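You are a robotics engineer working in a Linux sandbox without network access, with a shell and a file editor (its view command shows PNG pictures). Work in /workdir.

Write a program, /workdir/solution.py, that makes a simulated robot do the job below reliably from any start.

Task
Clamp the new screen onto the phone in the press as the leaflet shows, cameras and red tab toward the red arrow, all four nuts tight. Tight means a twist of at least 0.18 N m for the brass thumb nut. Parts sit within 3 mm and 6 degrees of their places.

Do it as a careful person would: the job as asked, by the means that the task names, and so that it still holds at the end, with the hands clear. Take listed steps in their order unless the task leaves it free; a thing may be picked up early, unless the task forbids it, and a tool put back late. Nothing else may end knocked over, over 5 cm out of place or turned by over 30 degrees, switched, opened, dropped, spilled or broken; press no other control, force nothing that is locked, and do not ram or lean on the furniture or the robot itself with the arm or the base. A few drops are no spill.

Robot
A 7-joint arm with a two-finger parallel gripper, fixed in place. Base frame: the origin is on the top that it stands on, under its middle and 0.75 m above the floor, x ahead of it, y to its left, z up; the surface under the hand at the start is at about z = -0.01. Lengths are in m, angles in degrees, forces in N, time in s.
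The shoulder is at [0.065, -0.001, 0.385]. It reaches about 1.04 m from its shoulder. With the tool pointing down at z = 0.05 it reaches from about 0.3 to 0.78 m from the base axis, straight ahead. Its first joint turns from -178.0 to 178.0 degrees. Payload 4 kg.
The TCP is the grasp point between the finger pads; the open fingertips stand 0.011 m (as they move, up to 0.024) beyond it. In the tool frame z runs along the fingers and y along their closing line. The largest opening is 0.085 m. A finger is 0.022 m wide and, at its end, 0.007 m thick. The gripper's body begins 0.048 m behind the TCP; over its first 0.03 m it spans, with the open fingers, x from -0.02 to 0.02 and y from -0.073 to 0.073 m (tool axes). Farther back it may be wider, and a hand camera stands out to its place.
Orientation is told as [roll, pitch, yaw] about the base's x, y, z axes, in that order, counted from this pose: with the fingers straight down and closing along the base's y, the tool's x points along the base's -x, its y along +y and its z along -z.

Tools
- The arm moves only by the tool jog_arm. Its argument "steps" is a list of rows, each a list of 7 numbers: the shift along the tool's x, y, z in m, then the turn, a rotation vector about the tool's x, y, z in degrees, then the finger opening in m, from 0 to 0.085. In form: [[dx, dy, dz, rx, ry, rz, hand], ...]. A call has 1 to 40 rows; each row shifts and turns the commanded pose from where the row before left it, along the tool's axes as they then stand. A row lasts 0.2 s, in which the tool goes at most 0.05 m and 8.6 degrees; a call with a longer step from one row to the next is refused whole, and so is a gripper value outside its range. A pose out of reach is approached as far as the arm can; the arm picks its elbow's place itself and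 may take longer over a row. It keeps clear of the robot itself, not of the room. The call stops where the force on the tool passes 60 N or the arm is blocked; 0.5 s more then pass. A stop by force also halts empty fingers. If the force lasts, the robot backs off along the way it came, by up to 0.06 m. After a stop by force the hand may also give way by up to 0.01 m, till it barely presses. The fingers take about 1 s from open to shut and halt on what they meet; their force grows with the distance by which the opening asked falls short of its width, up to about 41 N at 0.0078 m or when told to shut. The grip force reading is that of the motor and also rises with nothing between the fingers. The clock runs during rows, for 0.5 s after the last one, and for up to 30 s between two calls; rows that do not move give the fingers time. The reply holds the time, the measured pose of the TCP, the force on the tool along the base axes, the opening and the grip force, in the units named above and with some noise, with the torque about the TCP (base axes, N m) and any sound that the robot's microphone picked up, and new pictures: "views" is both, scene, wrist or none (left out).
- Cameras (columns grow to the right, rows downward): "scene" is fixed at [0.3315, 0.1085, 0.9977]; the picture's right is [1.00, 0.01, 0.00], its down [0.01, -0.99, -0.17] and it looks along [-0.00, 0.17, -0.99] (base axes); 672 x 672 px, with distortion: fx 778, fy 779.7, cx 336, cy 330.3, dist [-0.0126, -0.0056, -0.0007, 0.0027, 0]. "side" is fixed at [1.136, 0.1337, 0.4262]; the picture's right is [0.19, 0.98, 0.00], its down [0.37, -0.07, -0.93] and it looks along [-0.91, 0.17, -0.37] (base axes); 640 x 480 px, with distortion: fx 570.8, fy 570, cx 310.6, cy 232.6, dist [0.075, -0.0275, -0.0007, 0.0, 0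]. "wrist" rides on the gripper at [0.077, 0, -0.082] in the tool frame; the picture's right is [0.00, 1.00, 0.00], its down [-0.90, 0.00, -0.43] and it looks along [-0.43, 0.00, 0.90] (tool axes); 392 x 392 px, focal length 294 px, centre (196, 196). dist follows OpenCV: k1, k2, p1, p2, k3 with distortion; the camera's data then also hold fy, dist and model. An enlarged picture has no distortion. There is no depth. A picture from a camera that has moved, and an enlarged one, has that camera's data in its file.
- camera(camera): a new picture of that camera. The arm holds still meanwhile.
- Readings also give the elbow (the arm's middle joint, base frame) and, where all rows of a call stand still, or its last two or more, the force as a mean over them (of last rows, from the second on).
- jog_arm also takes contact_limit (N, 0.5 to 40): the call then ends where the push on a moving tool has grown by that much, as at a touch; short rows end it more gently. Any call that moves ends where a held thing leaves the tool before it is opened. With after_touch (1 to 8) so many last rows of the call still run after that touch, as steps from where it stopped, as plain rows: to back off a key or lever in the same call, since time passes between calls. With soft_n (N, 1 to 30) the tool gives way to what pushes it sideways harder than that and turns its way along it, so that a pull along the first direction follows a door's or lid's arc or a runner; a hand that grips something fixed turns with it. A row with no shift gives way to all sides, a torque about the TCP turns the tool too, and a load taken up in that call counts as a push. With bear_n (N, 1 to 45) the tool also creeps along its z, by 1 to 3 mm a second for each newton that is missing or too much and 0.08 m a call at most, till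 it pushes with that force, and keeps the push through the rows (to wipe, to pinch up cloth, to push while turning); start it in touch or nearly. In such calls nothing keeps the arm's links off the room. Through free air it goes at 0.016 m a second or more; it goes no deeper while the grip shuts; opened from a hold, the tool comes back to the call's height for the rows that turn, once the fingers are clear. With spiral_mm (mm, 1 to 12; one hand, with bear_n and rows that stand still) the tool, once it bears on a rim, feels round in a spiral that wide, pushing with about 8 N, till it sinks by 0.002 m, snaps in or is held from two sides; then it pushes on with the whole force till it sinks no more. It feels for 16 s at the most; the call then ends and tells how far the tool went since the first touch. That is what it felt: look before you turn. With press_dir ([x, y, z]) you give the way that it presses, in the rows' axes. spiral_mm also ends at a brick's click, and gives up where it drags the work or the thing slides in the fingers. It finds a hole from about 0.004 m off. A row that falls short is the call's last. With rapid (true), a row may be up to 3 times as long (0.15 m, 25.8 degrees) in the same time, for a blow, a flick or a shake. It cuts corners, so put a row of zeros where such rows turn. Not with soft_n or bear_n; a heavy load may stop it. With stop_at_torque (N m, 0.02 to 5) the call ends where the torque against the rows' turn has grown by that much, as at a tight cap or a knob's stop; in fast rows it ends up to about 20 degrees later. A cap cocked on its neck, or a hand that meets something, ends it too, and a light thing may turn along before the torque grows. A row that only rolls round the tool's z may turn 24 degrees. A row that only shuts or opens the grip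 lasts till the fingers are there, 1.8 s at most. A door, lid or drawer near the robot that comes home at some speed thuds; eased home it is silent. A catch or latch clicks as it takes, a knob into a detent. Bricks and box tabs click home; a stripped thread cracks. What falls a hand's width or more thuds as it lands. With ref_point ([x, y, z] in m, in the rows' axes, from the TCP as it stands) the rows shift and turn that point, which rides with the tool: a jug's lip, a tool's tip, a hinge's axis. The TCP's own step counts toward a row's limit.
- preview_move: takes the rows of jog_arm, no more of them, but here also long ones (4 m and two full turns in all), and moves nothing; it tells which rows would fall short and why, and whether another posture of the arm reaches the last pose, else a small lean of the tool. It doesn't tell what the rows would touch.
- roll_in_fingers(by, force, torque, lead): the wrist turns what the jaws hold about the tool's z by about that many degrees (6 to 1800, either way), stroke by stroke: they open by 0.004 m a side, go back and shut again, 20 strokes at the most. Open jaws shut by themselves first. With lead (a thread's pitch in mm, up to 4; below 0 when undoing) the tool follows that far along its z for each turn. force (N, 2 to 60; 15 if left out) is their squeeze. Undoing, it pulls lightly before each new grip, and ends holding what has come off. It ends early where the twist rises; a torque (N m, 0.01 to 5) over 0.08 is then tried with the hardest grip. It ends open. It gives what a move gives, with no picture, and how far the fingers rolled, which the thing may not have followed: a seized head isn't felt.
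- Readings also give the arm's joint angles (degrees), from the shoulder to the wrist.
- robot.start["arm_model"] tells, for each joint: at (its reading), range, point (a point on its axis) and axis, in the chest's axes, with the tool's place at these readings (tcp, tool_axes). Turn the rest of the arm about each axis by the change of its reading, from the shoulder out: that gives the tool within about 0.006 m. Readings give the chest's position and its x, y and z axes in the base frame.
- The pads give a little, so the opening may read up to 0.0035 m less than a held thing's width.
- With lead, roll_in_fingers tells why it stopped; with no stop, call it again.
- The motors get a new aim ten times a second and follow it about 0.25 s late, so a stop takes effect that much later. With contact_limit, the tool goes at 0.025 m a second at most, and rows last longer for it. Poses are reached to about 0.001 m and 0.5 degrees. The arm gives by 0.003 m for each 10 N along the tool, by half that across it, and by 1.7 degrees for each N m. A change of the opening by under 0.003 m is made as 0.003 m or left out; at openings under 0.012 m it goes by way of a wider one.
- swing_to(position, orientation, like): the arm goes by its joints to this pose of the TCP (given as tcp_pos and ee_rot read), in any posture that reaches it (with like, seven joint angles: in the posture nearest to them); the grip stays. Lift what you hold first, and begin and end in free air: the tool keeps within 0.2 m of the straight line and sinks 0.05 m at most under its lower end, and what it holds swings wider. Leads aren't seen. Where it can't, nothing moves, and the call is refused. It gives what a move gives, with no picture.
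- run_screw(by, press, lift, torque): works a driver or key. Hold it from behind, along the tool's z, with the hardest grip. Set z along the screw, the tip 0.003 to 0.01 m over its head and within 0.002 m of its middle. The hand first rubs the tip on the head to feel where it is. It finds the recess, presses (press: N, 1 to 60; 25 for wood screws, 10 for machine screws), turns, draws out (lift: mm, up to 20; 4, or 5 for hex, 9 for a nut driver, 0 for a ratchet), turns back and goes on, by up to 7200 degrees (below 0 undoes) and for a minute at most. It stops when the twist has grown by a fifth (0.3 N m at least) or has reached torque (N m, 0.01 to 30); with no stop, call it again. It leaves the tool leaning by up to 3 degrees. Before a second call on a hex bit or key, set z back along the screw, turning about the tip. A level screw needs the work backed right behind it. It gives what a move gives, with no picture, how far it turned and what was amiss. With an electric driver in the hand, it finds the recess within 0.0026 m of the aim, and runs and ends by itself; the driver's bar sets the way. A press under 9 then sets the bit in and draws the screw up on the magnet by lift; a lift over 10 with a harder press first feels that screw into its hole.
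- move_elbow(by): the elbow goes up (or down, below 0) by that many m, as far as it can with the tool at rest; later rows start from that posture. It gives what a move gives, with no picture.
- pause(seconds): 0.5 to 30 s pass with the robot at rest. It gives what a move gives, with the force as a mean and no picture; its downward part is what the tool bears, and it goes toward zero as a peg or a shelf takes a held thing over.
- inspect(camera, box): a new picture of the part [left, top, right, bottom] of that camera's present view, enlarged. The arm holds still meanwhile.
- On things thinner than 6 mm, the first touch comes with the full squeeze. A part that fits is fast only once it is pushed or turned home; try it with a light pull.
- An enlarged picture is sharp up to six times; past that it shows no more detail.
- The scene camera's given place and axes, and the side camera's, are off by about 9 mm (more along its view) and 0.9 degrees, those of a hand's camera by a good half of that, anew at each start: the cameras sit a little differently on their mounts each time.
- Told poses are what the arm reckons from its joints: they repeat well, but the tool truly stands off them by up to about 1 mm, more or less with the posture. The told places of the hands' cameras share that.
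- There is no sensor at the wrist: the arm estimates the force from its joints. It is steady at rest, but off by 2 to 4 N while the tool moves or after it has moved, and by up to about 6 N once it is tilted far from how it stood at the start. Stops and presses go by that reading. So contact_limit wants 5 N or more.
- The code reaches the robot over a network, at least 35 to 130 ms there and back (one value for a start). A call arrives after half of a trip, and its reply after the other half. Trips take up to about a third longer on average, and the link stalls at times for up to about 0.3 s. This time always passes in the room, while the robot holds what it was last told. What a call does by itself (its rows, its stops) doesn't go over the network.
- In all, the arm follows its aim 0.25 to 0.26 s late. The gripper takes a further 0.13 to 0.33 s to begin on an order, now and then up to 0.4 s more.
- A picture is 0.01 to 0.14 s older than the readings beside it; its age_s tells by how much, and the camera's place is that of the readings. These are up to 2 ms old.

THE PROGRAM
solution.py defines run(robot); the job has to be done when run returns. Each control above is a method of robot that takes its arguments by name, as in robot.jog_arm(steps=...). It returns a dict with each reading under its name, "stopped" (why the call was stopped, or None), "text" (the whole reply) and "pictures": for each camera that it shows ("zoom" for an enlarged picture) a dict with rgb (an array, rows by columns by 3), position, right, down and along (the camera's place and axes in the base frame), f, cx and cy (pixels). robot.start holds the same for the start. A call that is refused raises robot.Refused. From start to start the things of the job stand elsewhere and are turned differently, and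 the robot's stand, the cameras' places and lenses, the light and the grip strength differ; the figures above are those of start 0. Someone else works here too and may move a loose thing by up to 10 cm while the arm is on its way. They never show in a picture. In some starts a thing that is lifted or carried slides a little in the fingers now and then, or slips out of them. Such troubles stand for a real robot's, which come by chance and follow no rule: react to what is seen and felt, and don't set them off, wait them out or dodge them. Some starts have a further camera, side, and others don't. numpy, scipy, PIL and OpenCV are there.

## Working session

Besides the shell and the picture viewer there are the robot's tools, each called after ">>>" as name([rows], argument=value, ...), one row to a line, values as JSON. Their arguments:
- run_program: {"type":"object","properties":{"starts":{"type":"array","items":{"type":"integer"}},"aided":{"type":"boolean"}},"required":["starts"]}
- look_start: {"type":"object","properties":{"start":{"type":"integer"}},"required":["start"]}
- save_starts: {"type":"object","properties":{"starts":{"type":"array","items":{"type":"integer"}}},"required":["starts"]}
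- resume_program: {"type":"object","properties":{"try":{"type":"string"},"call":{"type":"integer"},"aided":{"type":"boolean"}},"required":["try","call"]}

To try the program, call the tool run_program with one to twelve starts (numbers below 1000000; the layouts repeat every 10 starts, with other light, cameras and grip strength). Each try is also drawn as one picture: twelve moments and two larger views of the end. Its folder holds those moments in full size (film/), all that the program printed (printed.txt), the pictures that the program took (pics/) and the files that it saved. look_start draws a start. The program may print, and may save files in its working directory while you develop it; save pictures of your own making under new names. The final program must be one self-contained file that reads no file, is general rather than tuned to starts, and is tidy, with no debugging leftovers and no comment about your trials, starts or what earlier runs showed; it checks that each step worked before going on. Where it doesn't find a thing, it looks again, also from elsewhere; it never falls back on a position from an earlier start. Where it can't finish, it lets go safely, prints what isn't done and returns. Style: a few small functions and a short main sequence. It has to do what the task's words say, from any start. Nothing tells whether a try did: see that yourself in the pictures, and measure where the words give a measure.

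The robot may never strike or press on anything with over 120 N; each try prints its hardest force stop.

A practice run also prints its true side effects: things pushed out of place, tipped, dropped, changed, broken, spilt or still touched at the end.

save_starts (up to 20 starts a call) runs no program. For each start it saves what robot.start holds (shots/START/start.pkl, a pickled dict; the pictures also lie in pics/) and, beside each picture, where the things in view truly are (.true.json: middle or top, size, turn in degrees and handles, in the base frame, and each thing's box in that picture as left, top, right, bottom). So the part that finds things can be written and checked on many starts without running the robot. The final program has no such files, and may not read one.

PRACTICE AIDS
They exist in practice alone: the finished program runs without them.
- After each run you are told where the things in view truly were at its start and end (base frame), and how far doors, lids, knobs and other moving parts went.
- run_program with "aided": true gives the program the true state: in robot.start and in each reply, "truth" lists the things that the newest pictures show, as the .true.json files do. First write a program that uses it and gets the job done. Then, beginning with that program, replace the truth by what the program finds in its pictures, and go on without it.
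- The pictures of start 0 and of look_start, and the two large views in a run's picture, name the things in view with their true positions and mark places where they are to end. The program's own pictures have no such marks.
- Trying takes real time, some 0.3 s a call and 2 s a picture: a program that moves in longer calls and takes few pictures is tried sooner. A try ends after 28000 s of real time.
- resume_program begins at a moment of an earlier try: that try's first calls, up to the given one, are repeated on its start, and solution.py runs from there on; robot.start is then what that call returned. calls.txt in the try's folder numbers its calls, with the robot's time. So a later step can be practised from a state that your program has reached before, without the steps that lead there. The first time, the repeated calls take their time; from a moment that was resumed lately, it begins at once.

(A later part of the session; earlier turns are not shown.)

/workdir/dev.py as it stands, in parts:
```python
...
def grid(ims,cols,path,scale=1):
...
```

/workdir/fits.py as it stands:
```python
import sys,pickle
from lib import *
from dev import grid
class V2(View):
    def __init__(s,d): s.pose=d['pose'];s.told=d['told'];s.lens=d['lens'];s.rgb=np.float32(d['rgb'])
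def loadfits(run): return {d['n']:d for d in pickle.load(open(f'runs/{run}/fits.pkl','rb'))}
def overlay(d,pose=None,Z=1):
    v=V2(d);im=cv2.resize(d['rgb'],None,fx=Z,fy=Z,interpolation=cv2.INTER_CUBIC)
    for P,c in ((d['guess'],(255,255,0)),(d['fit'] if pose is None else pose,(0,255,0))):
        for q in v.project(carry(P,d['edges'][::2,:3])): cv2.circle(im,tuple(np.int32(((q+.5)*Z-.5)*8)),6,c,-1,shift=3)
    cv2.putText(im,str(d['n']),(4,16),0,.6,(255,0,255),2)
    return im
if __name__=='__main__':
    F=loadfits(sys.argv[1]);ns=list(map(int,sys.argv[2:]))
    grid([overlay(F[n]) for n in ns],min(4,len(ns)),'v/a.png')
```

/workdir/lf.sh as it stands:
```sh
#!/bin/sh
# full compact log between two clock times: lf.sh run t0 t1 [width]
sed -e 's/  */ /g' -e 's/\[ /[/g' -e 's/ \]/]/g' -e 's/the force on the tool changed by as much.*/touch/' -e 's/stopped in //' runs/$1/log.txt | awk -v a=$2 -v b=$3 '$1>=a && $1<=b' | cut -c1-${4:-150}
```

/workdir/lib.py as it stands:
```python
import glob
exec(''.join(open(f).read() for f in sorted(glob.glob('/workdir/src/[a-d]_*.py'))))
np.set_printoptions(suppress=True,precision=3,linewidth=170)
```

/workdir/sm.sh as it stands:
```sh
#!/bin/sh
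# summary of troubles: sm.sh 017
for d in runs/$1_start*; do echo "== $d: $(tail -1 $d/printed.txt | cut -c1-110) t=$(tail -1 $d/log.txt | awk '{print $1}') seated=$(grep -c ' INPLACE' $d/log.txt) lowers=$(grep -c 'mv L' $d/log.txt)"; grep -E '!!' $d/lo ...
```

>>> run_program(starts=[30,31,32,33,34,35,36,37,38,39])

```text
start 30: the program ran to its end; ended at 1465 s after 435 calls; force stops 0; side effects: none; picture: runs/029_start30/film.png
truly, at the start (base frame, m): black rubber cushion middle [0.134, 0.414, 0.003], turned -1.0 degrees; screenless phone middle [0.132, 0.322, 0.004], turned -1.0 degrees; new screen middle [0.13, 0.234, 0.002], turned -1.0 degrees; orange silicone pad middle [0.58, 0.198, 0.003], turned 9.0 degrees; pressure plate middle [0.566, 0.285, 0.005], turned 9.0 degrees; red clamp bar middle [0.553, 0.364, 0.005], turned 9.0 degrees; red clamp bar middle [0.545, 0.418, 0.005], turned 9.0 degrees; brass thumb nut middle [0.263, 0.461, -0.002], turned 42.0 degrees; brass thumb nut middle [0.419, 0.463, -0.002], turned -123.0 degrees; brass thumb nut middle [0.359, 0.181, -0.002], turned -174.0 degrees; brass thumb nut middle [0.318, 0.24, -0.002], turned -26.0 degrees; screen press leaflet middle [0.327, 0.619, 0.123], turned 2.0 degrees; grey phone mat middle [0.132, 0.324, -0.005], turned -1.0 degrees
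truly, at the end (base frame, m): black rubber cushion middle [0.345, 0.35, 0.008], turned 0.0 degrees; screenless phone middle [0.345, 0.35, 0.014], turned 0.0 degrees; new screen middle [0.345, 0.35, 0.018], turned 0.0 degrees; orange silicone pad middle [0.344, 0.35, 0.023], turned 0.0 degrees; pressure plate middle [0.345, 0.35, 0.031], turned 0.0 degrees; red clamp bar middle [0.383, 0.351, 0.041], turned -90.0 degrees; red clamp bar middle [0.307, 0.351, 0.041], turned 91.0 degrees; brass thumb nut middle [0.307, 0.398, 0.054], turned -30.0 degrees; brass thumb nut middle [0.383, 0.398, 0.054], turned -143.0 degrees; brass thumb nut middle [0.383, 0.302, 0.054], turned 10.0 degrees; brass thumb nut middle [0.307, 0.302, 0.054], turned 174.0 degrees; screen press leaflet middle [0.327, 0.619, 0.123], turned 2.0 degrees; grey press parts mat middle [0.563, 0.301, -0.005], turned 9.0 degrees; grey phone mat middle [0.132, 0.324, -0.005], turned -1.0 degrees; return label middle [0.75, 0.434, 0.043], turned 0.0 degrees; wall charger middle [0.747, 0.342, 0.001], turned 0.0 degrees
truly, parts that move: teal mailer left inner wall turns from 90 (shut) to 0 (open) degrees: 0 at the start, 0 to 0 on the way, 0 at the end
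The screen is clamped and all four nuts are tight.

start 31: the program ran to its end; ended at 1392 s after 397 calls; force stops 0; side effects: none; picture: runs/029_start31/film.png
truly, at the start (base frame, m): black rubber cushion middle [0.317, -0.09, 0.013], turned -39.0 degrees; screenless phone middle [0.259, -0.161, 0.014], turned -39.0 degrees; new screen middle [0.203, -0.229, 0.012], turned -39.0 degrees; orange silicone pad middle [0.48, -0.536, 0.013], turned -40.0 degrees; pressure plate middle [0.537, -0.469, 0.015], turned -40.0 degrees; red clamp bar middle [0.588, -0.408, 0.015], turned -40.0 degrees; red clamp bar middle [0.623, -0.366, 0.015], turned -40.0 degrees; brass thumb nut middle [0.33, -0.382, 0.008], turned 164.0 degrees; brass thumb nut middle [0.262, -0.35, 0.008], turned 159.0 degrees; brass thumb nut middle [0.462, -0.156, 0.008], turned 95.0 degrees; brass thumb nut middle [0.544, -0.241, 0.008], turned 113.0 degrees; screen press leaflet middle [0.607, -0.099, 0.133], turned -41.0 degrees
truly, at the end (base frame, m): black rubber cushion middle [0.421, -0.279, 0.018], turned -45.0 degrees; screenless phone middle [0.421, -0.279, 0.023], turned -45.0 degrees; new screen middle [0.421, -0.279, 0.028], turned -45.0 degrees; orange silicone pad middle [0.42, -0.279, 0.033], turned -45.0 degrees; pressure plate middle [0.421, -0.28, 0.041], turned -45.0 degrees; red clamp bar middle [0.448, -0.306, 0.051], turned 45.0 degrees; red clamp bar middle [0.393, -0.252, 0.051], turned 45.0 degrees; brass thumb nut middle [0.36, -0.286, 0.064], turned -29.0 degrees; brass thumb nut middle [0.414, -0.34, 0.064], turned -49.0 degrees; brass thumb nut middle [0.428, -0.219, 0.064], turned -92.0 degrees; brass thumb nut middle [0.482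, -0.272, 0.064], turned 10.0 degrees; screen press leaflet middle [0.607, -0.099, 0.133], turned -41.0 degrees; grey press parts mat middle [0.547, -0.457, 0.005], turned -40.0 degrees; grey phone mat middle [0.26, -0.16, 0.005], turned -39.0 degrees; return label middle [0.767, -0.506, 0.053], turned -45.0 degrees; wall charger middle [0.699, -0.569, 0.011], turned -45.0 degrees
truly, parts that move: teal mailer left inner wall turns from 90 (shut) to 0 (open) degrees: 0 at the start, 0 to 0 on the way, 0 at the end
The screen is clamped and all four nuts are tight.

start 32: the program ran to its end; ended at 1429 s after 422 calls; force stops 0; side effects: none; picture: runs/029_start32/film.png
truly, at the start (base frame, m): black rubber cushion middle [0.158, 0.39, 0.003], turned 1.0 degrees; screenless phone middle [0.159, 0.298, 0.004], turned 1.0 degrees; new screen middle [0.161, 0.21, 0.002], turned 1.0 degrees; orange silicone pad middle [0.582, 0.208, 0.003], turned 9.0 degrees; pressure plate middle [0.568, 0.295, 0.005], turned 9.0 degrees; red clamp bar middle [0.556, 0.374, 0.005], turned 9.0 degrees; red clamp bar middle [0.548, 0.427, 0.005], turned 9.0 degrees; brass thumb nut middle [0.172, 0.506, -0.002], turned 42.0 degrees; brass thumb nut middle [0.304, 0.225, -0.002], turned -69.0 degrees; brass thumb nut middle [0.436, 0.253, -0.002], turned 76.0 degrees; brass thumb nut middle [0.356, 0.205, -0.002], turned -60.0 degrees; grey phone mat middle [0.159, 0.3, -0.005], turned 1.0 degrees; screen box middle [-0.18, 0.425, 0.015], turned -4.0 degrees; sleeve box middle [-0.24, 0.565, 0.015], turned 6.0 degrees; screen press leaflet middle [0.433, 0.589, 0.123], turned 0.0 degrees; ticket box middle [-0.3, 0.435, 0.015], turned 1.0 degrees
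truly, at the end (base frame, m): black rubber cushion middle [0.345, 0.35, 0.008], turned 0.0 degrees; screenless phone middle [0.345, 0.35, 0.014], turned 0.0 degrees; new screen middle [0.345, 0.35, 0.018], turned 0.0 degrees; orange silicone pad middle [0.345, 0.35, 0.023], turned 0.0 degrees; pressure plate middle [0.345, 0.35, 0.031], turned 0.0 degrees; red clamp bar middle [0.383, 0.35, 0.041], turned 90.0 degrees; red clamp bar middle [0.308, 0.351, 0.041], turned 90.0 degrees; brass thumb nut middle [0.307, 0.302, 0.054], turned -57.0 degrees; brass thumb nut middle [0.383, 0.398, 0.054], turned -170.0 degrees; brass thumb nut middle [0.383, 0.302, 0.054], turned -100.0 degrees; brass thumb nut middle [0.307, 0.398, 0.054], turned -123.0 degrees; screen press leaflet middle [0.433, 0.589, 0.123], turned 0.0 degrees; grey phone mat middle [0.159, 0.3, -0.005], turned 1.0 degrees; grey press parts mat middle [0.566, 0.311, -0.005], turned 9.0 degrees; return label middle [0.75, 0.434, 0.043], turned 0.0 degrees; wall charger middle [0.747, 0.342, 0.001], turned 0.0 degrees
truly, parts that move: teal mailer left inner wall turns from 90 (shut) to 0 (open) degrees: 0 at the start, 0 to 0 on the way, 0 at the end
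The screen is clamped and all four nuts are tight.

start 33: the program ran to its end; ended at 1408 s after 422 calls; force stops 0; side effects: none; picture: runs/029_start33/film.png
truly, at the start (base frame, m): black rubber cushion middle [0.301, -0.111, 0.013], turned -40.0 degrees; screenless phone middle [0.242, -0.181, 0.014], turned -40.0 degrees; new screen middle [0.185, -0.248, 0.012], turned -40.0 degrees; orange silicone pad middle [0.473, -0.494, 0.013], turned -48.0 degrees; pressure plate middle [0.538, -0.434, 0.015], turned -48.0 degrees; red clamp bar middle [0.597, -0.38, 0.015], turned -48.0 degrees; red clamp bar middle [0.637, -0.344, 0.015], turned -48.0 degrees; brass thumb nut middle [0.286, -0.311, 0.008], turned 119.0 degrees; brass thumb nut middle [0.534, -0.219, 0.008], turned -75.0 degrees; brass thumb nut middle [0.354, -0.374, 0.008], turned 108.0 degrees; brass thumb nut middle [0.267, -0.382, 0.008], turned -99.0 degrees; screen press leaflet middle [0.578, -0.066, 0.133], turned -43.0 degrees
truly, at the end (base frame, m): black rubber cushion middle [0.421, -0.279, 0.018], turned -45.0 degrees; screenless phone middle [0.421, -0.279, 0.024], turned -45.0 degrees; new screen middle [0.421, -0.28, 0.029], turned -45.0 degrees; orange silicone pad middle [0.421, -0.279, 0.033], turned -45.0 degrees; pressure plate middle [0.421, -0.279, 0.041], turned -45.0 degrees; red clamp bar middle [0.447, -0.307, 0.051], turned -135.0 degrees; red clamp bar middle [0.393, -0.253, 0.051], turned 46.0 degrees; brass thumb nut middle [0.428, -0.219, 0.064], turned -51.0 degrees; brass thumb nut middle [0.481, -0.272, 0.064], turned -170.0 degrees; brass thumb nut middle [0.414, -0.34, 0.064], turned -38.0 degrees; brass thumb nut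 middle [0.36, -0.286, 0.064], turned 137.0 degrees; grey press parts mat middle [0.549, -0.424, 0.005], turned -48.0 degrees; screen press leaflet middle [0.578, -0.066, 0.133], turned -43.0 degrees; grey phone mat middle [0.243, -0.179, 0.005], turned -40.0 degrees; return label middle [0.766, -0.506, 0.053], turned -45.0 degrees; wall charger middle [0.699, -0.569, 0.011], turned -45.0 degrees
The screen is clamped and all four nuts are tight.

start 34: the program ran to its end; ended at 1349 s after 383 calls; force stops 0; side effects: none; picture: runs/029_start34/film.png
truly, at the start (base frame, m): black rubber cushion middle [0.158, 0.389, 0.003], turned 2.0 degrees; screenless phone middle [0.161, 0.297, 0.004], turned 2.0 degrees; new screen middle [0.165, 0.209, 0.002], turned 2.0 degrees; orange silicone pad middle [0.536, 0.217, 0.003], turned -17.0 degrees; pressure plate middle [0.562, 0.301, 0.005], turned -17.0 degrees; red clamp bar middle [0.585, 0.378, 0.005], turned -17.0 degrees; red clamp bar middle [0.6, 0.429, 0.005], turned -17.0 degrees; brass thumb nut middle [0.391, 0.193, -0.002], turned 78.0 degrees; brass thumb nut middle [0.382, 0.474, -0.002], turned -124.0 degrees; brass thumb nut middle [0.222, 0.475, -0.002], turned -60.0 degrees; brass thumb nut middle [0.285, 0.174, -0.002], turned -36.0 degrees; grey phone mat middle [0.161, 0.299, -0.005], turned 2.0 degrees; screen box middle [-0.18, 0.425, 0.015], turned -4.0 degrees; screen press leaflet middle [0.386, 0.62, 0.123], turned -2.0 degrees
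truly, at the end (base frame, m): black rubber cushion middle [0.345, 0.35, 0.008], turned -1.0 degrees; screenless phone middle [0.344, 0.35, 0.014], turned 0.0 degrees; new screen middle [0.345, 0.35, 0.019], turned 0.0 degrees; orange silicone pad middle [0.345, 0.35, 0.023], turned 0.0 degrees; pressure plate middle [0.345, 0.35, 0.031], turned 0.0 degrees; red clamp bar middle [0.383, 0.351, 0.041], turned 90.0 degrees; red clamp bar middle [0.306, 0.35, 0.041], turned 90.0 degrees; brass thumb nut middle [0.307, 0.302, 0.054], turned -135.0 degrees; brass thumb nut middle [0.383, 0.398, 0.054], turned -69.0 degrees; brass thumb nut middle [0.307, 0.398, 0.054], turned -3.0 degrees; brass thumb nut middle [0.383, 0.302, 0.054], turned 131.0 degrees; screen press leaflet middle [0.386, 0.62, 0.123], turned -2.0 degrees; grey phone mat middle [0.161, 0.299, -0.005], turned 2.0 degrees; grey press parts mat middle [0.566, 0.316, -0.005], turned -17.0 degrees; return label middle [0.75, 0.434, 0.043], turned 0.0 degrees; wall charger middle [0.747, 0.342, 0.001], turned 0.0 degrees
The screen is clamped and all four nuts are tight.

start 35: the program ran to its end; ended at 1353 s after 388 calls; force stops 0; side effects: none; picture: runs/029_start35/film.png
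truly, at the start (base frame, m): black rubber cushion middle [0.307, -0.118, 0.013], turned -43.0 degrees; screenless phone middle [0.244, -0.185, 0.014], turned -43.0 degrees; new screen middle [0.183, -0.249, 0.012], turned -43.0 degrees; orange silicone pad middle [0.479, -0.504, 0.013], turned -38.0 degrees; pressure plate middle [0.532, -0.434, 0.015], turned -38.0 degrees; red clamp bar middle [0.581, -0.371, 0.015], turned -38.0 degrees; red clamp bar middle [0.614, -0.328, 0.015], turned -38.0 degrees; brass thumb nut middle [0.414, -0.107, 0.008], turned -4.0 degrees; brass thumb nut middle [0.313, -0.364, 0.008], turned -16.0 degrees; brass thumb nut middle [0.364, -0.423, 0.008], turned -12.0 degrees; brass thumb nut middle [0.234, -0.363, 0.008], turned 137.0 degrees; screen press leaflet middle [0.623, -0.11, 0.133], turned -45.0 degrees; grey press parts mat middle [0.542, -0.422, 0.005], turned -38.0 degrees; grey phone mat middle [0.245, -0.183, 0.005], turned -43.0 degrees
truly, at the end (base frame, m): black rubber cushion middle [0.421, -0.279, 0.018], turned -45.0 degrees; screenless phone middle [0.421, -0.279, 0.024], turned -45.0 degrees; new screen middle [0.42, -0.279, 0.028], turned -45.0 degrees; orange silicone pad middle [0.421, -0.279, 0.033], turned -45.0 degrees; pressure plate middle [0.421, -0.279, 0.041], turned -45.0 degrees; red clamp bar middle [0.447, -0.307, 0.051], turned -135.0 degrees; red clamp bar middle [0.394, -0.253, 0.051], turned 45.0 degrees; brass thumb nut middle [0.482, -0.272, 0.064], turned -110.0 degrees; brass thumb nut middle [0.428, -0.218, 0.064], turned -170.0 degrees; brass thumb nut middle [0.36, -0.286, 0.064], turned 158.0 degrees; brass thumb nut middle [0.414, -0.34, 0.064], turned -39.0 degrees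; grey press parts mat middle [0.542, -0.422, 0.005], turned -38.0 degrees; screen press leaflet middle [0.623, -0.11, 0.133], turned -45.0 degrees; grey phone mat middle [0.245, -0.183, 0.005], turned -43.0 degrees; return label middle [0.767, -0.506, 0.053], turned -45.0 degrees; wall charger middle [0.699, -0.569, 0.011], turned -45.0 degrees
The screen is clamped and all four nuts are tight.

start 36: the program ran to its end; ended at 1387 s after 380 calls; force stops 0; side effects: none; picture: runs/029_start36/film.png
truly, at the start (base frame, m): black rubber cushion middle [0.12, 0.431, 0.003], turned 9.0 degrees; screenless phone middle [0.134, 0.34, 0.004], turned 9.0 degrees; new screen middle [0.147, 0.253, 0.002], turned 9.0 degrees; orange silicone pad middle [0.566, 0.229, 0.003], turned 8.0 degrees; pressure plate middle [0.554, 0.317, 0.005], turned 8.0 degrees; red clamp bar middle [0.543, 0.396, 0.005], turned 8.0 degrees; red clamp bar middle [0.535, 0.449, 0.005], turned 8.0 degrees; brass thumb nut middle [0.301, 0.151, -0.002], turned 125.0 degrees; brass thumb nut middle [0.411, 0.457, -0.002], turned -74.0 degrees; brass thumb nut middle [0.326, 0.222, -0.002], turned -63.0 degrees; brass thumb nut middle [0.419, 0.199, -0.002], turned 46.0 degrees; grey press parts mat middle [0.552, 0.332, -0.005], turned 8.0 degrees; screen press leaflet middle [0.332, 0.615, 0.123], turned -2.0 degrees
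truly, at the end (base frame, m): black rubber cushion middle [0.344, 0.35, 0.008], turned 0.0 degrees; screenless phone middle [0.345, 0.35, 0.014], turned 0.0 degrees; new screen middle [0.345, 0.35, 0.018], turned 0.0 degrees; orange silicone pad middle [0.345, 0.35, 0.023], turned 0.0 degrees; pressure plate middle [0.345, 0.35, 0.031], turned 0.0 degrees; red clamp bar middle [0.382, 0.35, 0.041], turned 90.0 degrees; red clamp bar middle [0.307, 0.349, 0.041], turned 90.0 degrees; brass thumb nut middle [0.307, 0.302, 0.054], turned -68.0 degrees; brass thumb nut middle [0.383, 0.302, 0.054], turned 69.0 degrees; brass thumb nut middle [0.307, 0.398, 0.054], turned -122.0 degrees; brass thumb nut middle [0.383, 0.398, 0.054], turned 35.0 degrees; screen press leaflet middle [0.332, 0.615, 0.123], turned -2.0 degrees; grey press parts mat middle [0.552, 0.332, -0.005], turned 8.0 degrees; grey phone mat middle [0.133, 0.342, -0.005], turned 9.0 degrees; return label middle [0.75, 0.434, 0.043], turned 0.0 degrees; wall charger middle [0.747, 0.342, 0.001], turned 0.0 degrees
truly, parts that move: teal mailer left inner wall turns from 90 (shut) to 0 (open) degrees: 0 at the start, 0 to 0 on the way, 0 at the end
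The screen is clamped and all four nuts are tight.

start 37: the program ran to its end; ended at 1397 s after 424 calls; force stops 0; side effects: none; picture: runs/029_start37/film.png
truly, at the start (base frame, m): black rubber cushion middle [0.151, 0.435, 0.003], turned -19.0 degrees; screenless phone middle [0.122, 0.348, 0.004], turned -19.0 degrees; new screen middle [0.094, 0.264, 0.002], turned -19.0 degrees; orange silicone pad middle [0.533, 0.204, 0.003], turned -5.0 degrees; pressure plate middle [0.541, 0.292, 0.005], turned -5.0 degrees; red clamp bar middle [0.548, 0.371, 0.005], turned -5.0 degrees; red clamp bar middle [0.553, 0.425, 0.005], turned -5.0 degrees; brass thumb nut middle [0.406, 0.22, -0.002], turned -88.0 degrees; brass thumb nut middle [0.288, 0.233, -0.002], turned 153.0 degrees; brass thumb nut middle [0.412, 0.15, -0.002], turned -64.0 degrees; brass thumb nut middle [0.349, 0.148, -0.002], turned 5.0 degrees; grey press parts mat middle [0.542, 0.308, -0.005], turned -5.0 degrees; screen press leaflet middle [0.347, 0.619, 0.123], turned -1.0 degrees; grey phone mat middle [0.123, 0.35, -0.005], turned -19.0 degrees; return label middle [0.75, 0.434, 0.043], turned 0.0 degrees; wall charger middle [0.747, 0.342, 0.001], turned 0.0 degrees
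truly, at the end (base frame, m): black rubber cushion middle [0.345, 0.35, 0.008], turned 0.0 degrees; screenless phone middle [0.345, 0.35, 0.014], turned 0.0 degrees; new screen middle [0.345, 0.35, 0.019], turned 0.0 degrees; orange silicone pad middle [0.345, 0.35, 0.023], turned 0.0 degrees; pressure plate middle [0.345, 0.35, 0.031], turned 0.0 degrees; red clamp bar middle [0.382, 0.351, 0.041], turned 90.0 degrees; red clamp bar middle [0.307, 0.35, 0.041], turned 90.0 degrees; brass thumb nut middle [0.383, 0.398, 0.054], turned -43.0 degrees; brass thumb nut middle [0.307, 0.398, 0.054], turned -111.0 degrees; brass thumb nut middle [0.307, 0.302, 0.054], turned 94.0 degrees; brass thumb nut middle [0.383, 0.302, 0.054], turned 137.0 degrees; grey press parts mat middle [0.542, 0.308, -0.005], turned -5.0 degrees; screen press leaflet middle [0.347, 0.619, 0.123], turned -1.0 degrees; grey phone mat middle [0.123, 0.35, -0.005], turned -19.0 degrees; return label middle [0.75, 0.434, 0.043], turned 0.0 degrees; wall charger middle [0.747, 0.342, 0.001], turned 0.0 degrees
truly, parts that move: teal mailer left inner wall turns from 90 (shut) to 0 (open) degrees: 0 at the start, 0 to 0 on the way, 0 at the end
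The screen is clamped and all four nuts are tight.

start 38: the program ran to its end; ended at 1849 s after 530 calls; force stops 0; side effects: none; picture: runs/029_start38/film.png
truly, at the start (base frame, m): black rubber cushion middle [0.277, -0.107, 0.013], turned -48.0 degrees; screenless phone middle [0.209, -0.169, 0.014], turned -48.0 degrees; new screen middle [0.144, -0.228, 0.012], turned -48.0 degrees; orange silicone pad middle [0.464, -0.519, 0.013], turned -41.0 degrees; pressure plate middle [0.523, -0.453, 0.015], turned -41.0 degrees; red clamp bar middle [0.576, -0.393, 0.015], turned -41.0 degrees; red clamp bar middle [0.611, -0.353, 0.015], turned -41.0 degrees; brass thumb nut middle [0.281, -0.308, 0.008], turned -128.0 degrees; brass thumb nut middle [0.423, -0.121, 0.008], turned 112.0 degrees; brass thumb nut middle [0.484, -0.203, 0.008], turned 64.0 degrees; brass thumb nut middle [0.34, -0.383, 0.008], turned -3.0 degrees; screen press leaflet middle [0.578, -0.062, 0.133], turned -46.0 degrees
truly, at the end (base frame, m): black rubber cushion middle [0.421, -0.28, 0.018], turned -45.0 degrees; screenless phone middle [0.421, -0.279, 0.024], turned -45.0 degrees; new screen middle [0.421, -0.279, 0.028], turned -45.0 degrees; orange silicone pad middle [0.421, -0.279, 0.033], turned -45.0 degrees; pressure plate middle [0.421, -0.28, 0.041], turned -45.0 degrees; red clamp bar middle [0.393, -0.253, 0.051], turned 45.0 degrees; red clamp bar middle [0.448, -0.306, 0.051], turned 45.0 degrees; brass thumb nut middle [0.414, -0.34, 0.064], turned 54.0 degrees; brass thumb nut middle [0.481, -0.272, 0.064], turned -3.0 degrees; brass thumb nut middle [0.428, -0.219, 0.064], turned -96.0 degrees; brass thumb nut middle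 [0.36, -0.286, 0.064], turned -174.0 degrees; grey press parts mat middle [0.533, -0.441, 0.005], turned -41.0 degrees; screen press leaflet middle [0.578, -0.062, 0.133], turned -46.0 degrees; grey phone mat middle [0.211, -0.167, 0.005], turned -48.0 degrees; return label middle [0.766, -0.506, 0.053], turned -45.0 degrees; wall charger middle [0.699, -0.569, 0.011], turned -45.0 degrees
truly, parts that move: teal mailer left inner wall turns from 90 (shut) to 0 (open) degrees: 0 at the start, 0 to 0 on the way, 0 at the end
The screen is clamped and all four nuts are tight.

start 39: the program ran to its end; ended at 1364 s after 391 calls; force stops 0; side effects: none; picture: runs/029_start39/film.png
truly, at the start (base frame, m): black rubber cushion middle [0.319, -0.068, 0.013], turned -32.0 degrees; screenless phone middle [0.27, -0.146, 0.014], turned -32.0 degrees; new screen middle [0.224, -0.221, 0.012], turned -32.0 degrees; orange silicone pad middle [0.439, -0.5, 0.013], turned -60.0 degrees; pressure plate middle [0.515, -0.457, 0.015], turned -60.0 degrees; red clamp bar middle [0.584, -0.417, 0.015], turned -60.0 degrees; red clamp bar middle [0.631, -0.39, 0.015], turned -60.0 degrees; brass thumb nut middle [0.473, -0.183, 0.008], turned 97.0 degrees; brass thumb nut middle [0.305, -0.314, 0.008], turned 154.0 degrees; brass thumb nut middle [0.354, -0.34, 0.008], turned 27.0 degrees; brass thumb nut middle [0.33, -0.411, 0.008], turned -62.0 degrees; grey phone mat middle [0.271, -0.144, 0.005], turned -32.0 degrees
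truly, at the end (base frame, m): black rubber cushion middle [0.421, -0.279, 0.018], turned -45.0 degrees; screenless phone middle [0.421, -0.279, 0.024], turned -45.0 degrees; new screen middle [0.42, -0.279, 0.028], turned -45.0 degrees; orange silicone pad middle [0.421, -0.279, 0.033], turned -45.0 degrees; pressure plate middle [0.421, -0.279, 0.041], turned -45.0 degrees; red clamp bar middle [0.448, -0.307, 0.051], turned 45.0 degrees; red clamp bar middle [0.394, -0.253, 0.051], turned 45.0 degrees; brass thumb nut middle [0.414, -0.34, 0.064], turned -125.0 degrees; brass thumb nut middle [0.428, -0.218, 0.064], turned -29.0 degrees; brass thumb nut middle [0.482, -0.272, 0.064], turned -177.0 degrees; brass thumb nut middle [0.36, -0.286, 0.064], turned 105.0 degrees; screen press leaflet middle [0.642, -0.131, 0.133], turned -47.0 degrees; grey press parts mat middle [0.529, -0.449, 0.005], turned -60.0 degrees; grey phone mat middle [0.271, -0.144, 0.005], turned -32.0 degrees; return label middle [0.767, -0.506, 0.053], turned -45.0 degrees; wall charger middle [0.699, -0.569, 0.011], turned -45.0 degrees
The screen is clamped and all four nuts are tight.
```

```bash
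cd /workdir && ./sm.sh 029 8
```

```text
== runs/029_start30: The screen is clamped and all four nuts are tight. t=1464.9 seated=15 lowers=51
 117.0 !! ASIDE
 117.0 !! the new screen could not be taken by its middle
 259.8 !! NOT IN PLACE clamp bar [ 0.2 -1.1 6.7] [0. 0. 0.1]
== runs/029_start31: The screen is clamped and all four nuts are tight. t=1391.6 seated=15 lowers=48
 455.4 !! the thumb nut is not where it was seen
== runs/029_start32: The screen is clamped and all four nuts are tight. t=1429.0 seated=15 lowers=47
 867.6 !! the thumb nut is not where it was seen
== runs/029_start33: The screen is clamped and all four nuts are tight. t=1407.6 seated=15 lowers=49
== runs/029_start34: The screen is clamped and all four nuts are tight. t=1348.7 seated=15 lowers=47
== runs/029_start35: The screen is clamped and all four nuts are tight. t=1352.5 seated=15 lowers=47
== runs/029_start36: The screen is clamped and all four nuts are tight. t=1386.7 seated=15 lowers=47
== runs/029_start37: The screen is clamped and all four nuts are tight. t=1396.7 seated=15 lowers=50
 120.9 !! ASIDE
 120.9 !! the new screen could not be taken by its middle
== runs/029_start38: The screen is clamped and all four nuts are tight. t=1849.0 seated=15 lowers=51
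 208.6 !! stopped in row 4: the held thing left the tool; the commanded pose is now the measured one
 261.5 !! stopped in row 8: the held thing left the tool; the commanded pose is now the measured one
 300.9 !! the clamp bar is not where it was seen
 384.9 !! the clamp bar is out of reach
 393.2 !! the clamp bar is out of reach
 423.3 !! the clamp bar is out of reach
 653.5 !! ASIDE
 653.5 !! the clamp bar could not be taken by its middle
== runs/029_start39: The screen is clamped and all four nuts are tight. t=1364.1 seated=15 lowers=48
```

```bash
cd /workdir && ./lf.sh 029_start30 245 285 165 | grep -v -E 'grip' | head -30; echo; ./lf.sh 029_start38 205 680 135 | grep -E '!!|FOUND|PICKED|INPLACE|no reach' | grep -v -E 'carry_in|False$' | head -50
```

```text
 246.2 PICKED clamp bar (551.7,364.1,8.5 y9.10 t0.36) hold [0.1 -0. 9.4] [0. 0. 0.]
 247.6 mv (551.7,363.9,95.7 y8.99 t0.04) True [-0.3 -0. 0.3] [0.3 0.1 -0.1] [34 59 -3 68 3 51 -29] [0.3 0.1 0.4] 0.0181 
 250.5 mv (381.9,349.8,95.7 y90.07 t0.00) True [0.2 -0.2 0.2] [-0.1 0.2 0.3] [34 49 -20 100 27 35 18] [-1.3 1.3 0.5] 0.0181 
 250.5 fit 68 (381.7,349.5,85.6 y89.81 t0.62) d [-0.6 0. -0.5] [-0. 0.8 0.] share 0.88
 250.5 HOLD [-0.5 -0. 9.9] [-0. -0.8 -0.] at (381.7,349.5,85.6 y89.81 t0.62)
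 252.7 mv (382.0,350.2,82.2 y90.05 t0.81) True [0.5 0. 0.5] [-0.2 -0.2 -0.2] [34 50 -19 100 28 32 18] [-0.4 0.5 -0.6] 0.0181 
 255.3 mv L (382.0,350.2,54.7 y90.05 t0.81) False [0.1 0.6 -8.9] [0.2 -0.4 -0.1] [34 53 -19 100 29 31 18] [-0.5 -0.2 2.2] 0.0181 row 10: touch
 255.3 fit 69 (382.3,349.7,53.7 y90.17 t0.66) d [-0.1 0.2 0.] [0. 0.2 -0.1] share 0.94
 255.3 HOLD [-0.6 -0.2 9.9] [-0. -1. 0.] at (382.3,349.7,53.7 y90.17 t0.66)
 255.3 INSERTED clamp bar
 258.8 mv (382.2,350.2,119.3 y90.09 t0.69) True [0.5 -0.2 -0.3] [-0.1 0.2 -0.1] [32 46 -22 100 26 37 20] [-1. -0.6 0.6] 0.0263 
 259.8 mv (381.9,349.8,119.3 y90.13 t0.00) True [-0. -0.2 -0.4] [0.1 0.4 -0.1] [32 47 -22 100 26 38 20] [-0.8 0.5 0.6] 0.0263 
 259.8 fit 70 (383.1,349.9,52.1 y90.28 t0.00) d [0.1 -1.1 5.8] [-0. 0. 0.2] share 0.83
 259.8 fit 71 (383.0,350.0,53.0 y90.19 t1.98) d [0.2 -1.1 6.7] [1.8 0.9 0.1] share 0.95
 259.8 !! NOT IN PLACE clamp bar [0.2 -1.1 6.7] [0. 0. 0.1]
 267.1 mv (383.0,350.0,119.3 y-89.81 t0.00) True [0. 0.2 -0.2] [0.2 -0.1 -0.1] [63 46 25 101 -29 39 -111] [0.7 2.2 0.6] 0.0303 
 268.1 mv (383.0,350.0,97.4 y-89.81 t0.00) True [1.1 0.7 0.8] [0.1 -0. -0.] [62 48 23 101 -30 36 -110] [-1.6 1.5 0.7] 0.0303 
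 268.1 fit 72 (382.7,352.1,54.4 y90.23 t0.00) d [2.1 0.3 1.4] [0. -0. 0.] share 0.88
 269.2 mv (382.7,352.1,82.8 y-89.77 t0.00) True [0. 0. 0.3] [0.1 -0. -0.1] [62 50 23 101 -31 35 -110] [0.9 1.2 1.7] 0.0303 
 270.7 mv L (382.7,352.1,63.0 y-89.77 t0.00) True [-0.2 -0.1 -0.4] [0.1 -0. -0.1] [61 52 21 101 -32 32 -109] [-0.8 0. 1.5] 0.0303 
 271.5 mv (382.7,352.1,63.8 y-89.77 t0.00) True [-0.2 0.1 -0.4] [0.1 -0. -0.1] [61 52 21 101 -32 32 -109] [-0.5 0.8 1.5] 0.0307 
 272.8 PICKED clamp bar (382.6,352.1,54.6 y90.30 t0.10) hold [0.2 -0. 9.4] [0. -0. 180.]
 273.8 mv (382.7,352.2,95.7 y-89.75 t0.03) True [-0.2 -0. -0.2] [-0. 0. -0.] [62 48 24 101 -30 36 -110] [-0.4 3.7 -2.1] 0.0181 
 279.1 mv (381.9,349.7,95.7 y90.07 t0.00) True [0.5 -0.1 -0.3] [-0.1 -0.1 0.1] [33 49 -21 100 29 35 17] [-1.4 0.1 -0.2] 0.0181 
 279.1 fit 73 (381.9,350.2,84.9 y-90.03 t0.61) d [0.2 0.1 -1.7] [-0. -0.5 -0.] share 0.86
 279.1 HOLD [0. 0.1 11.1] [0.8 0. -180.] at (381.9,350.2,84.9 y-90.03 t0.61)
 281.3 mv (381.8,349.7,83.4 y90.10 t0.51) True [-0. -0.1 -0.3] [0.2 0.1 0.2] [33 51 -21 100 29 33 17] [0.1 1. 1.2] 0.0181 
 284.7 mv L (381.8,349.7,55.9 y90.10 t0.51) False [0.2 0.1 -4.4] [0.2 -0. 0.2] [34 53 -19 100 30 31 16] [-2.2 0.6 2.6] 0.0181 row 12: touch
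 284.7 fit 74 (381.9,349.7,48.7 y-90.06 t0.29) d [0.3 -0.1 -0.4] [-0. -0.2 0.1] share 0.84
 284.7 HOLD [-0.3 0.1 11.6] [-1.1 -0. 180.] at (381.9,349.7,48.7 y-90.06 t0.29)

 207.2 PICKED clamp bar (575.6,-391.6,20.2 y-41.10 t0.10) hold [0.3 -0. 9.4] [0. 0. 0.]
 213.1 FOUND clamp bar (576.5,-389.2,35.4 y-41.35 t12.64) (612.8,-353.7,25.5 y-39.62 t15.53)
 258.0 PICKED clamp bar (577.0,-390.0,20.1 y-41.30 t0.00) hold [0.1 -0. 9.4] [0. 0. 0.]
 270.3 FOUND clamp bar (507.8,-361.0,38.0 y53.84 t17.99)
 300.9 !! pick_up the clamp bar is not where it was seen
 310.2 FOUND clamp bar (610.3,-350.4,19.8 y-43.02 t10.77) (499.1,-360.8,10.1 y52.19 t8.66)
 349.8 PICKED clamp bar (611.0,-352.1,21.1 y-41.30 t0.20) hold [-0. -0. 9.4] [0. 0. 0.]
 364.1 INPLACE clamp bar [0.1 0. -0.5] [0. 0. 0.2]
 377.2 FOUND clamp bar (496.8,-363.1,19.4 y51.77 t0.00)
 384.9 !! pick_up the clamp bar is out of reach
 393.2 FOUND clamp bar (498.9,-361.0,8.8 y52.11 t37.74)
 393.2 no reach (500.2,-362.1,12.3 y-127.89 t37.74) -92
 393.2 no reach (499.4,-364.1,13.0 y-130.95 t37.85) -94
 393.2 no reach (498.4,-366.0,13.6 y-134.03 t38.52) -97
 393.2 no reach (507.6,-352.7,12.0 y-127.89 t37.74) -93
 393.2 no reach (500.2,-362.1,12.3 y52.11 t37.74) 88
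 393.2 no reach (502.0,-360.7,12.9 y55.18 t38.19) 91
 393.2 no reach (503.6,-359.3,13.4 y58.29 t39.19) 94
 393.2 no reach (492.9,-371.5,12.5 y52.11 t37.74) 90
 393.2 no reach (492.3,-373.8,13.8 y-134.03 t38.52) -96
 393.2 no reach (486.4,-381.9,14.4 y-137.16 t39.71) -98
 393.2 no reach (515.5,-342.5,11.7 y-127.89 t37.74) -94
 393.2 no reach (482.9,-386.7,14.8 y-143.70 t43.48) -104
 393.2 no reach (481.9,-385.6,12.9 y-127.89 t37.74) -89
 393.2 no reach (471.0,-401.2,14.5 y-134.03 t38.52) -93
 393.2 no reach (467.7,-406.3,15.3 y-143.70 t43.48) -102
 393.2 no reach (509.7,-351.5,13.2 y58.29 t39.19) 93
 393.2 no reach (516.1,-343.7,13.4 y61.47 t40.68) 95
 393.2 no reach (485.0,-381.7,12.8 y52.11 t37.74) 91
 393.2 no reach (518.6,-338.6,11.6 y52.11 t37.74) 85
 393.2 no reach (475.8,-393.4,13.1 y52.11 t37.74) 92
 393.2 !! pick_up the clamp bar is out of reach
 423.3 FOUND clamp bar (498.8,-361.3,10.3 y51.70 t8.98)
 423.3 !! pick_up the clamp bar is out of reach
 599.1 FOUND clamp bar (498.4,-360.6,8.7 y52.38 t6.77)
 645.1 PICKED clamp bar (497.6,-360.5,12.3 y51.91 t10.45) hold [-42.5 -0. 38.8] [39. -0. 175.7]
 653.5 !! ASIDE
 666.7 FOUND clamp bar (611.4,-354.7,22.0 y-41.22 t5.99)
```

```bash
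cd /workdir && ./lf.sh 029_start38 258 660 135 | grep -E 'fit|HOLD|grip|mv L' | awk '$1>300 && $1<301 || $1>380 && $1<386 || $1>630' | head -30; python3 - <<'E'
from fits import *
F=loadfits('029_start38')
ns=[n for n in F if F[n]['lens'][0,0]>300 and np.hypot(*(F[n]['guess'][:2,3]-[.5,-.361]))<.03]
print(ns)
grid([overlay(F[n]) for n in ns[:8]],4,'v/a.png')
E
```

```text
 300.9 fit 225 (508.9,-359.5,34.1 y51.68 t0.00) d [1.9 0.1 -3.9] [-0. -0. -2.2] share 0.53
 300.9 fit 226 (507.6,-358.6,27.2 y52.17 t13.39) d [3.9 -1. -10.4] [-0.7 -9.5 0.6] share 0.63
 384.9 fit 404 (496.1,-363.7,18.5 y51.04 t0.00) d [-0.8 0.1 -0.9] [0. -0. -0.7] share 0.58
 384.9 fit 405 (497.5,-361.2,12.9 y51.85 t9.63) d [2. 0.6 -6.5] [-9.6 1.2 0.2] share 0.84
 632.4 fit 826 (498.3,-361.1,12.5 y51.85 t0.00) d [-0.4 -0.2 3.8] [-0. 0. -0.5] share 0.71
 632.4 fit 827 (497.4,-361.8,13.4 y51.80 t9.93) d [-1.7 -0.4 4.7] [-3.8 -1.9 -0.9] share 0.87
 638.2 fit 828 (498.8,-360.8,11.9 y52.07 t0.00) d [1.6 -0.5 -1.5] [-0. 0. 0.3] share 0.77
 638.2 fit 829 (498.2,-361.0,12.6 y51.88 t10.19) d [1.1 0. -0.8] [-0.3 -0.3 0.] share 0.88
 643.0 mv L (462.6,-403.2,24.1 y-123.44 t26.21) False [-1.5 -1.4 -4.8] [0. -0. -0.1] [-62 64 -5 82 -35 39 -37] [1.5 0.9 1.6] 0.0307 row
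 645.1 grip 0 0.0182 33.5
 645.1 fit 830 (497.6,-360.5,12.1 y51.39 t10.43) d [0.1 0.1 -0.1] [-0. -0.3 -0.6] share 0.84
 645.1 HOLD [-42.5 0.1 38.9] [-38.4 0.2 -175.3] at (497.6,-360.5,12.1 y51.39 t10.43)
 655.6 mv L (569.2,-316.6,0.0 y139.18 t24.70) False [-16.2 0.1 -34.2] [0.2 -0.3 0.2] [-32 57 -5 100 -69 -9 -118] [0. 0.4 1.5] 0.0182 ro
 656.8 grip 0.026999999999999996 0.0277 0.1
[225, 226, 404, 405, 826, 827, 828, 829, 830]
```

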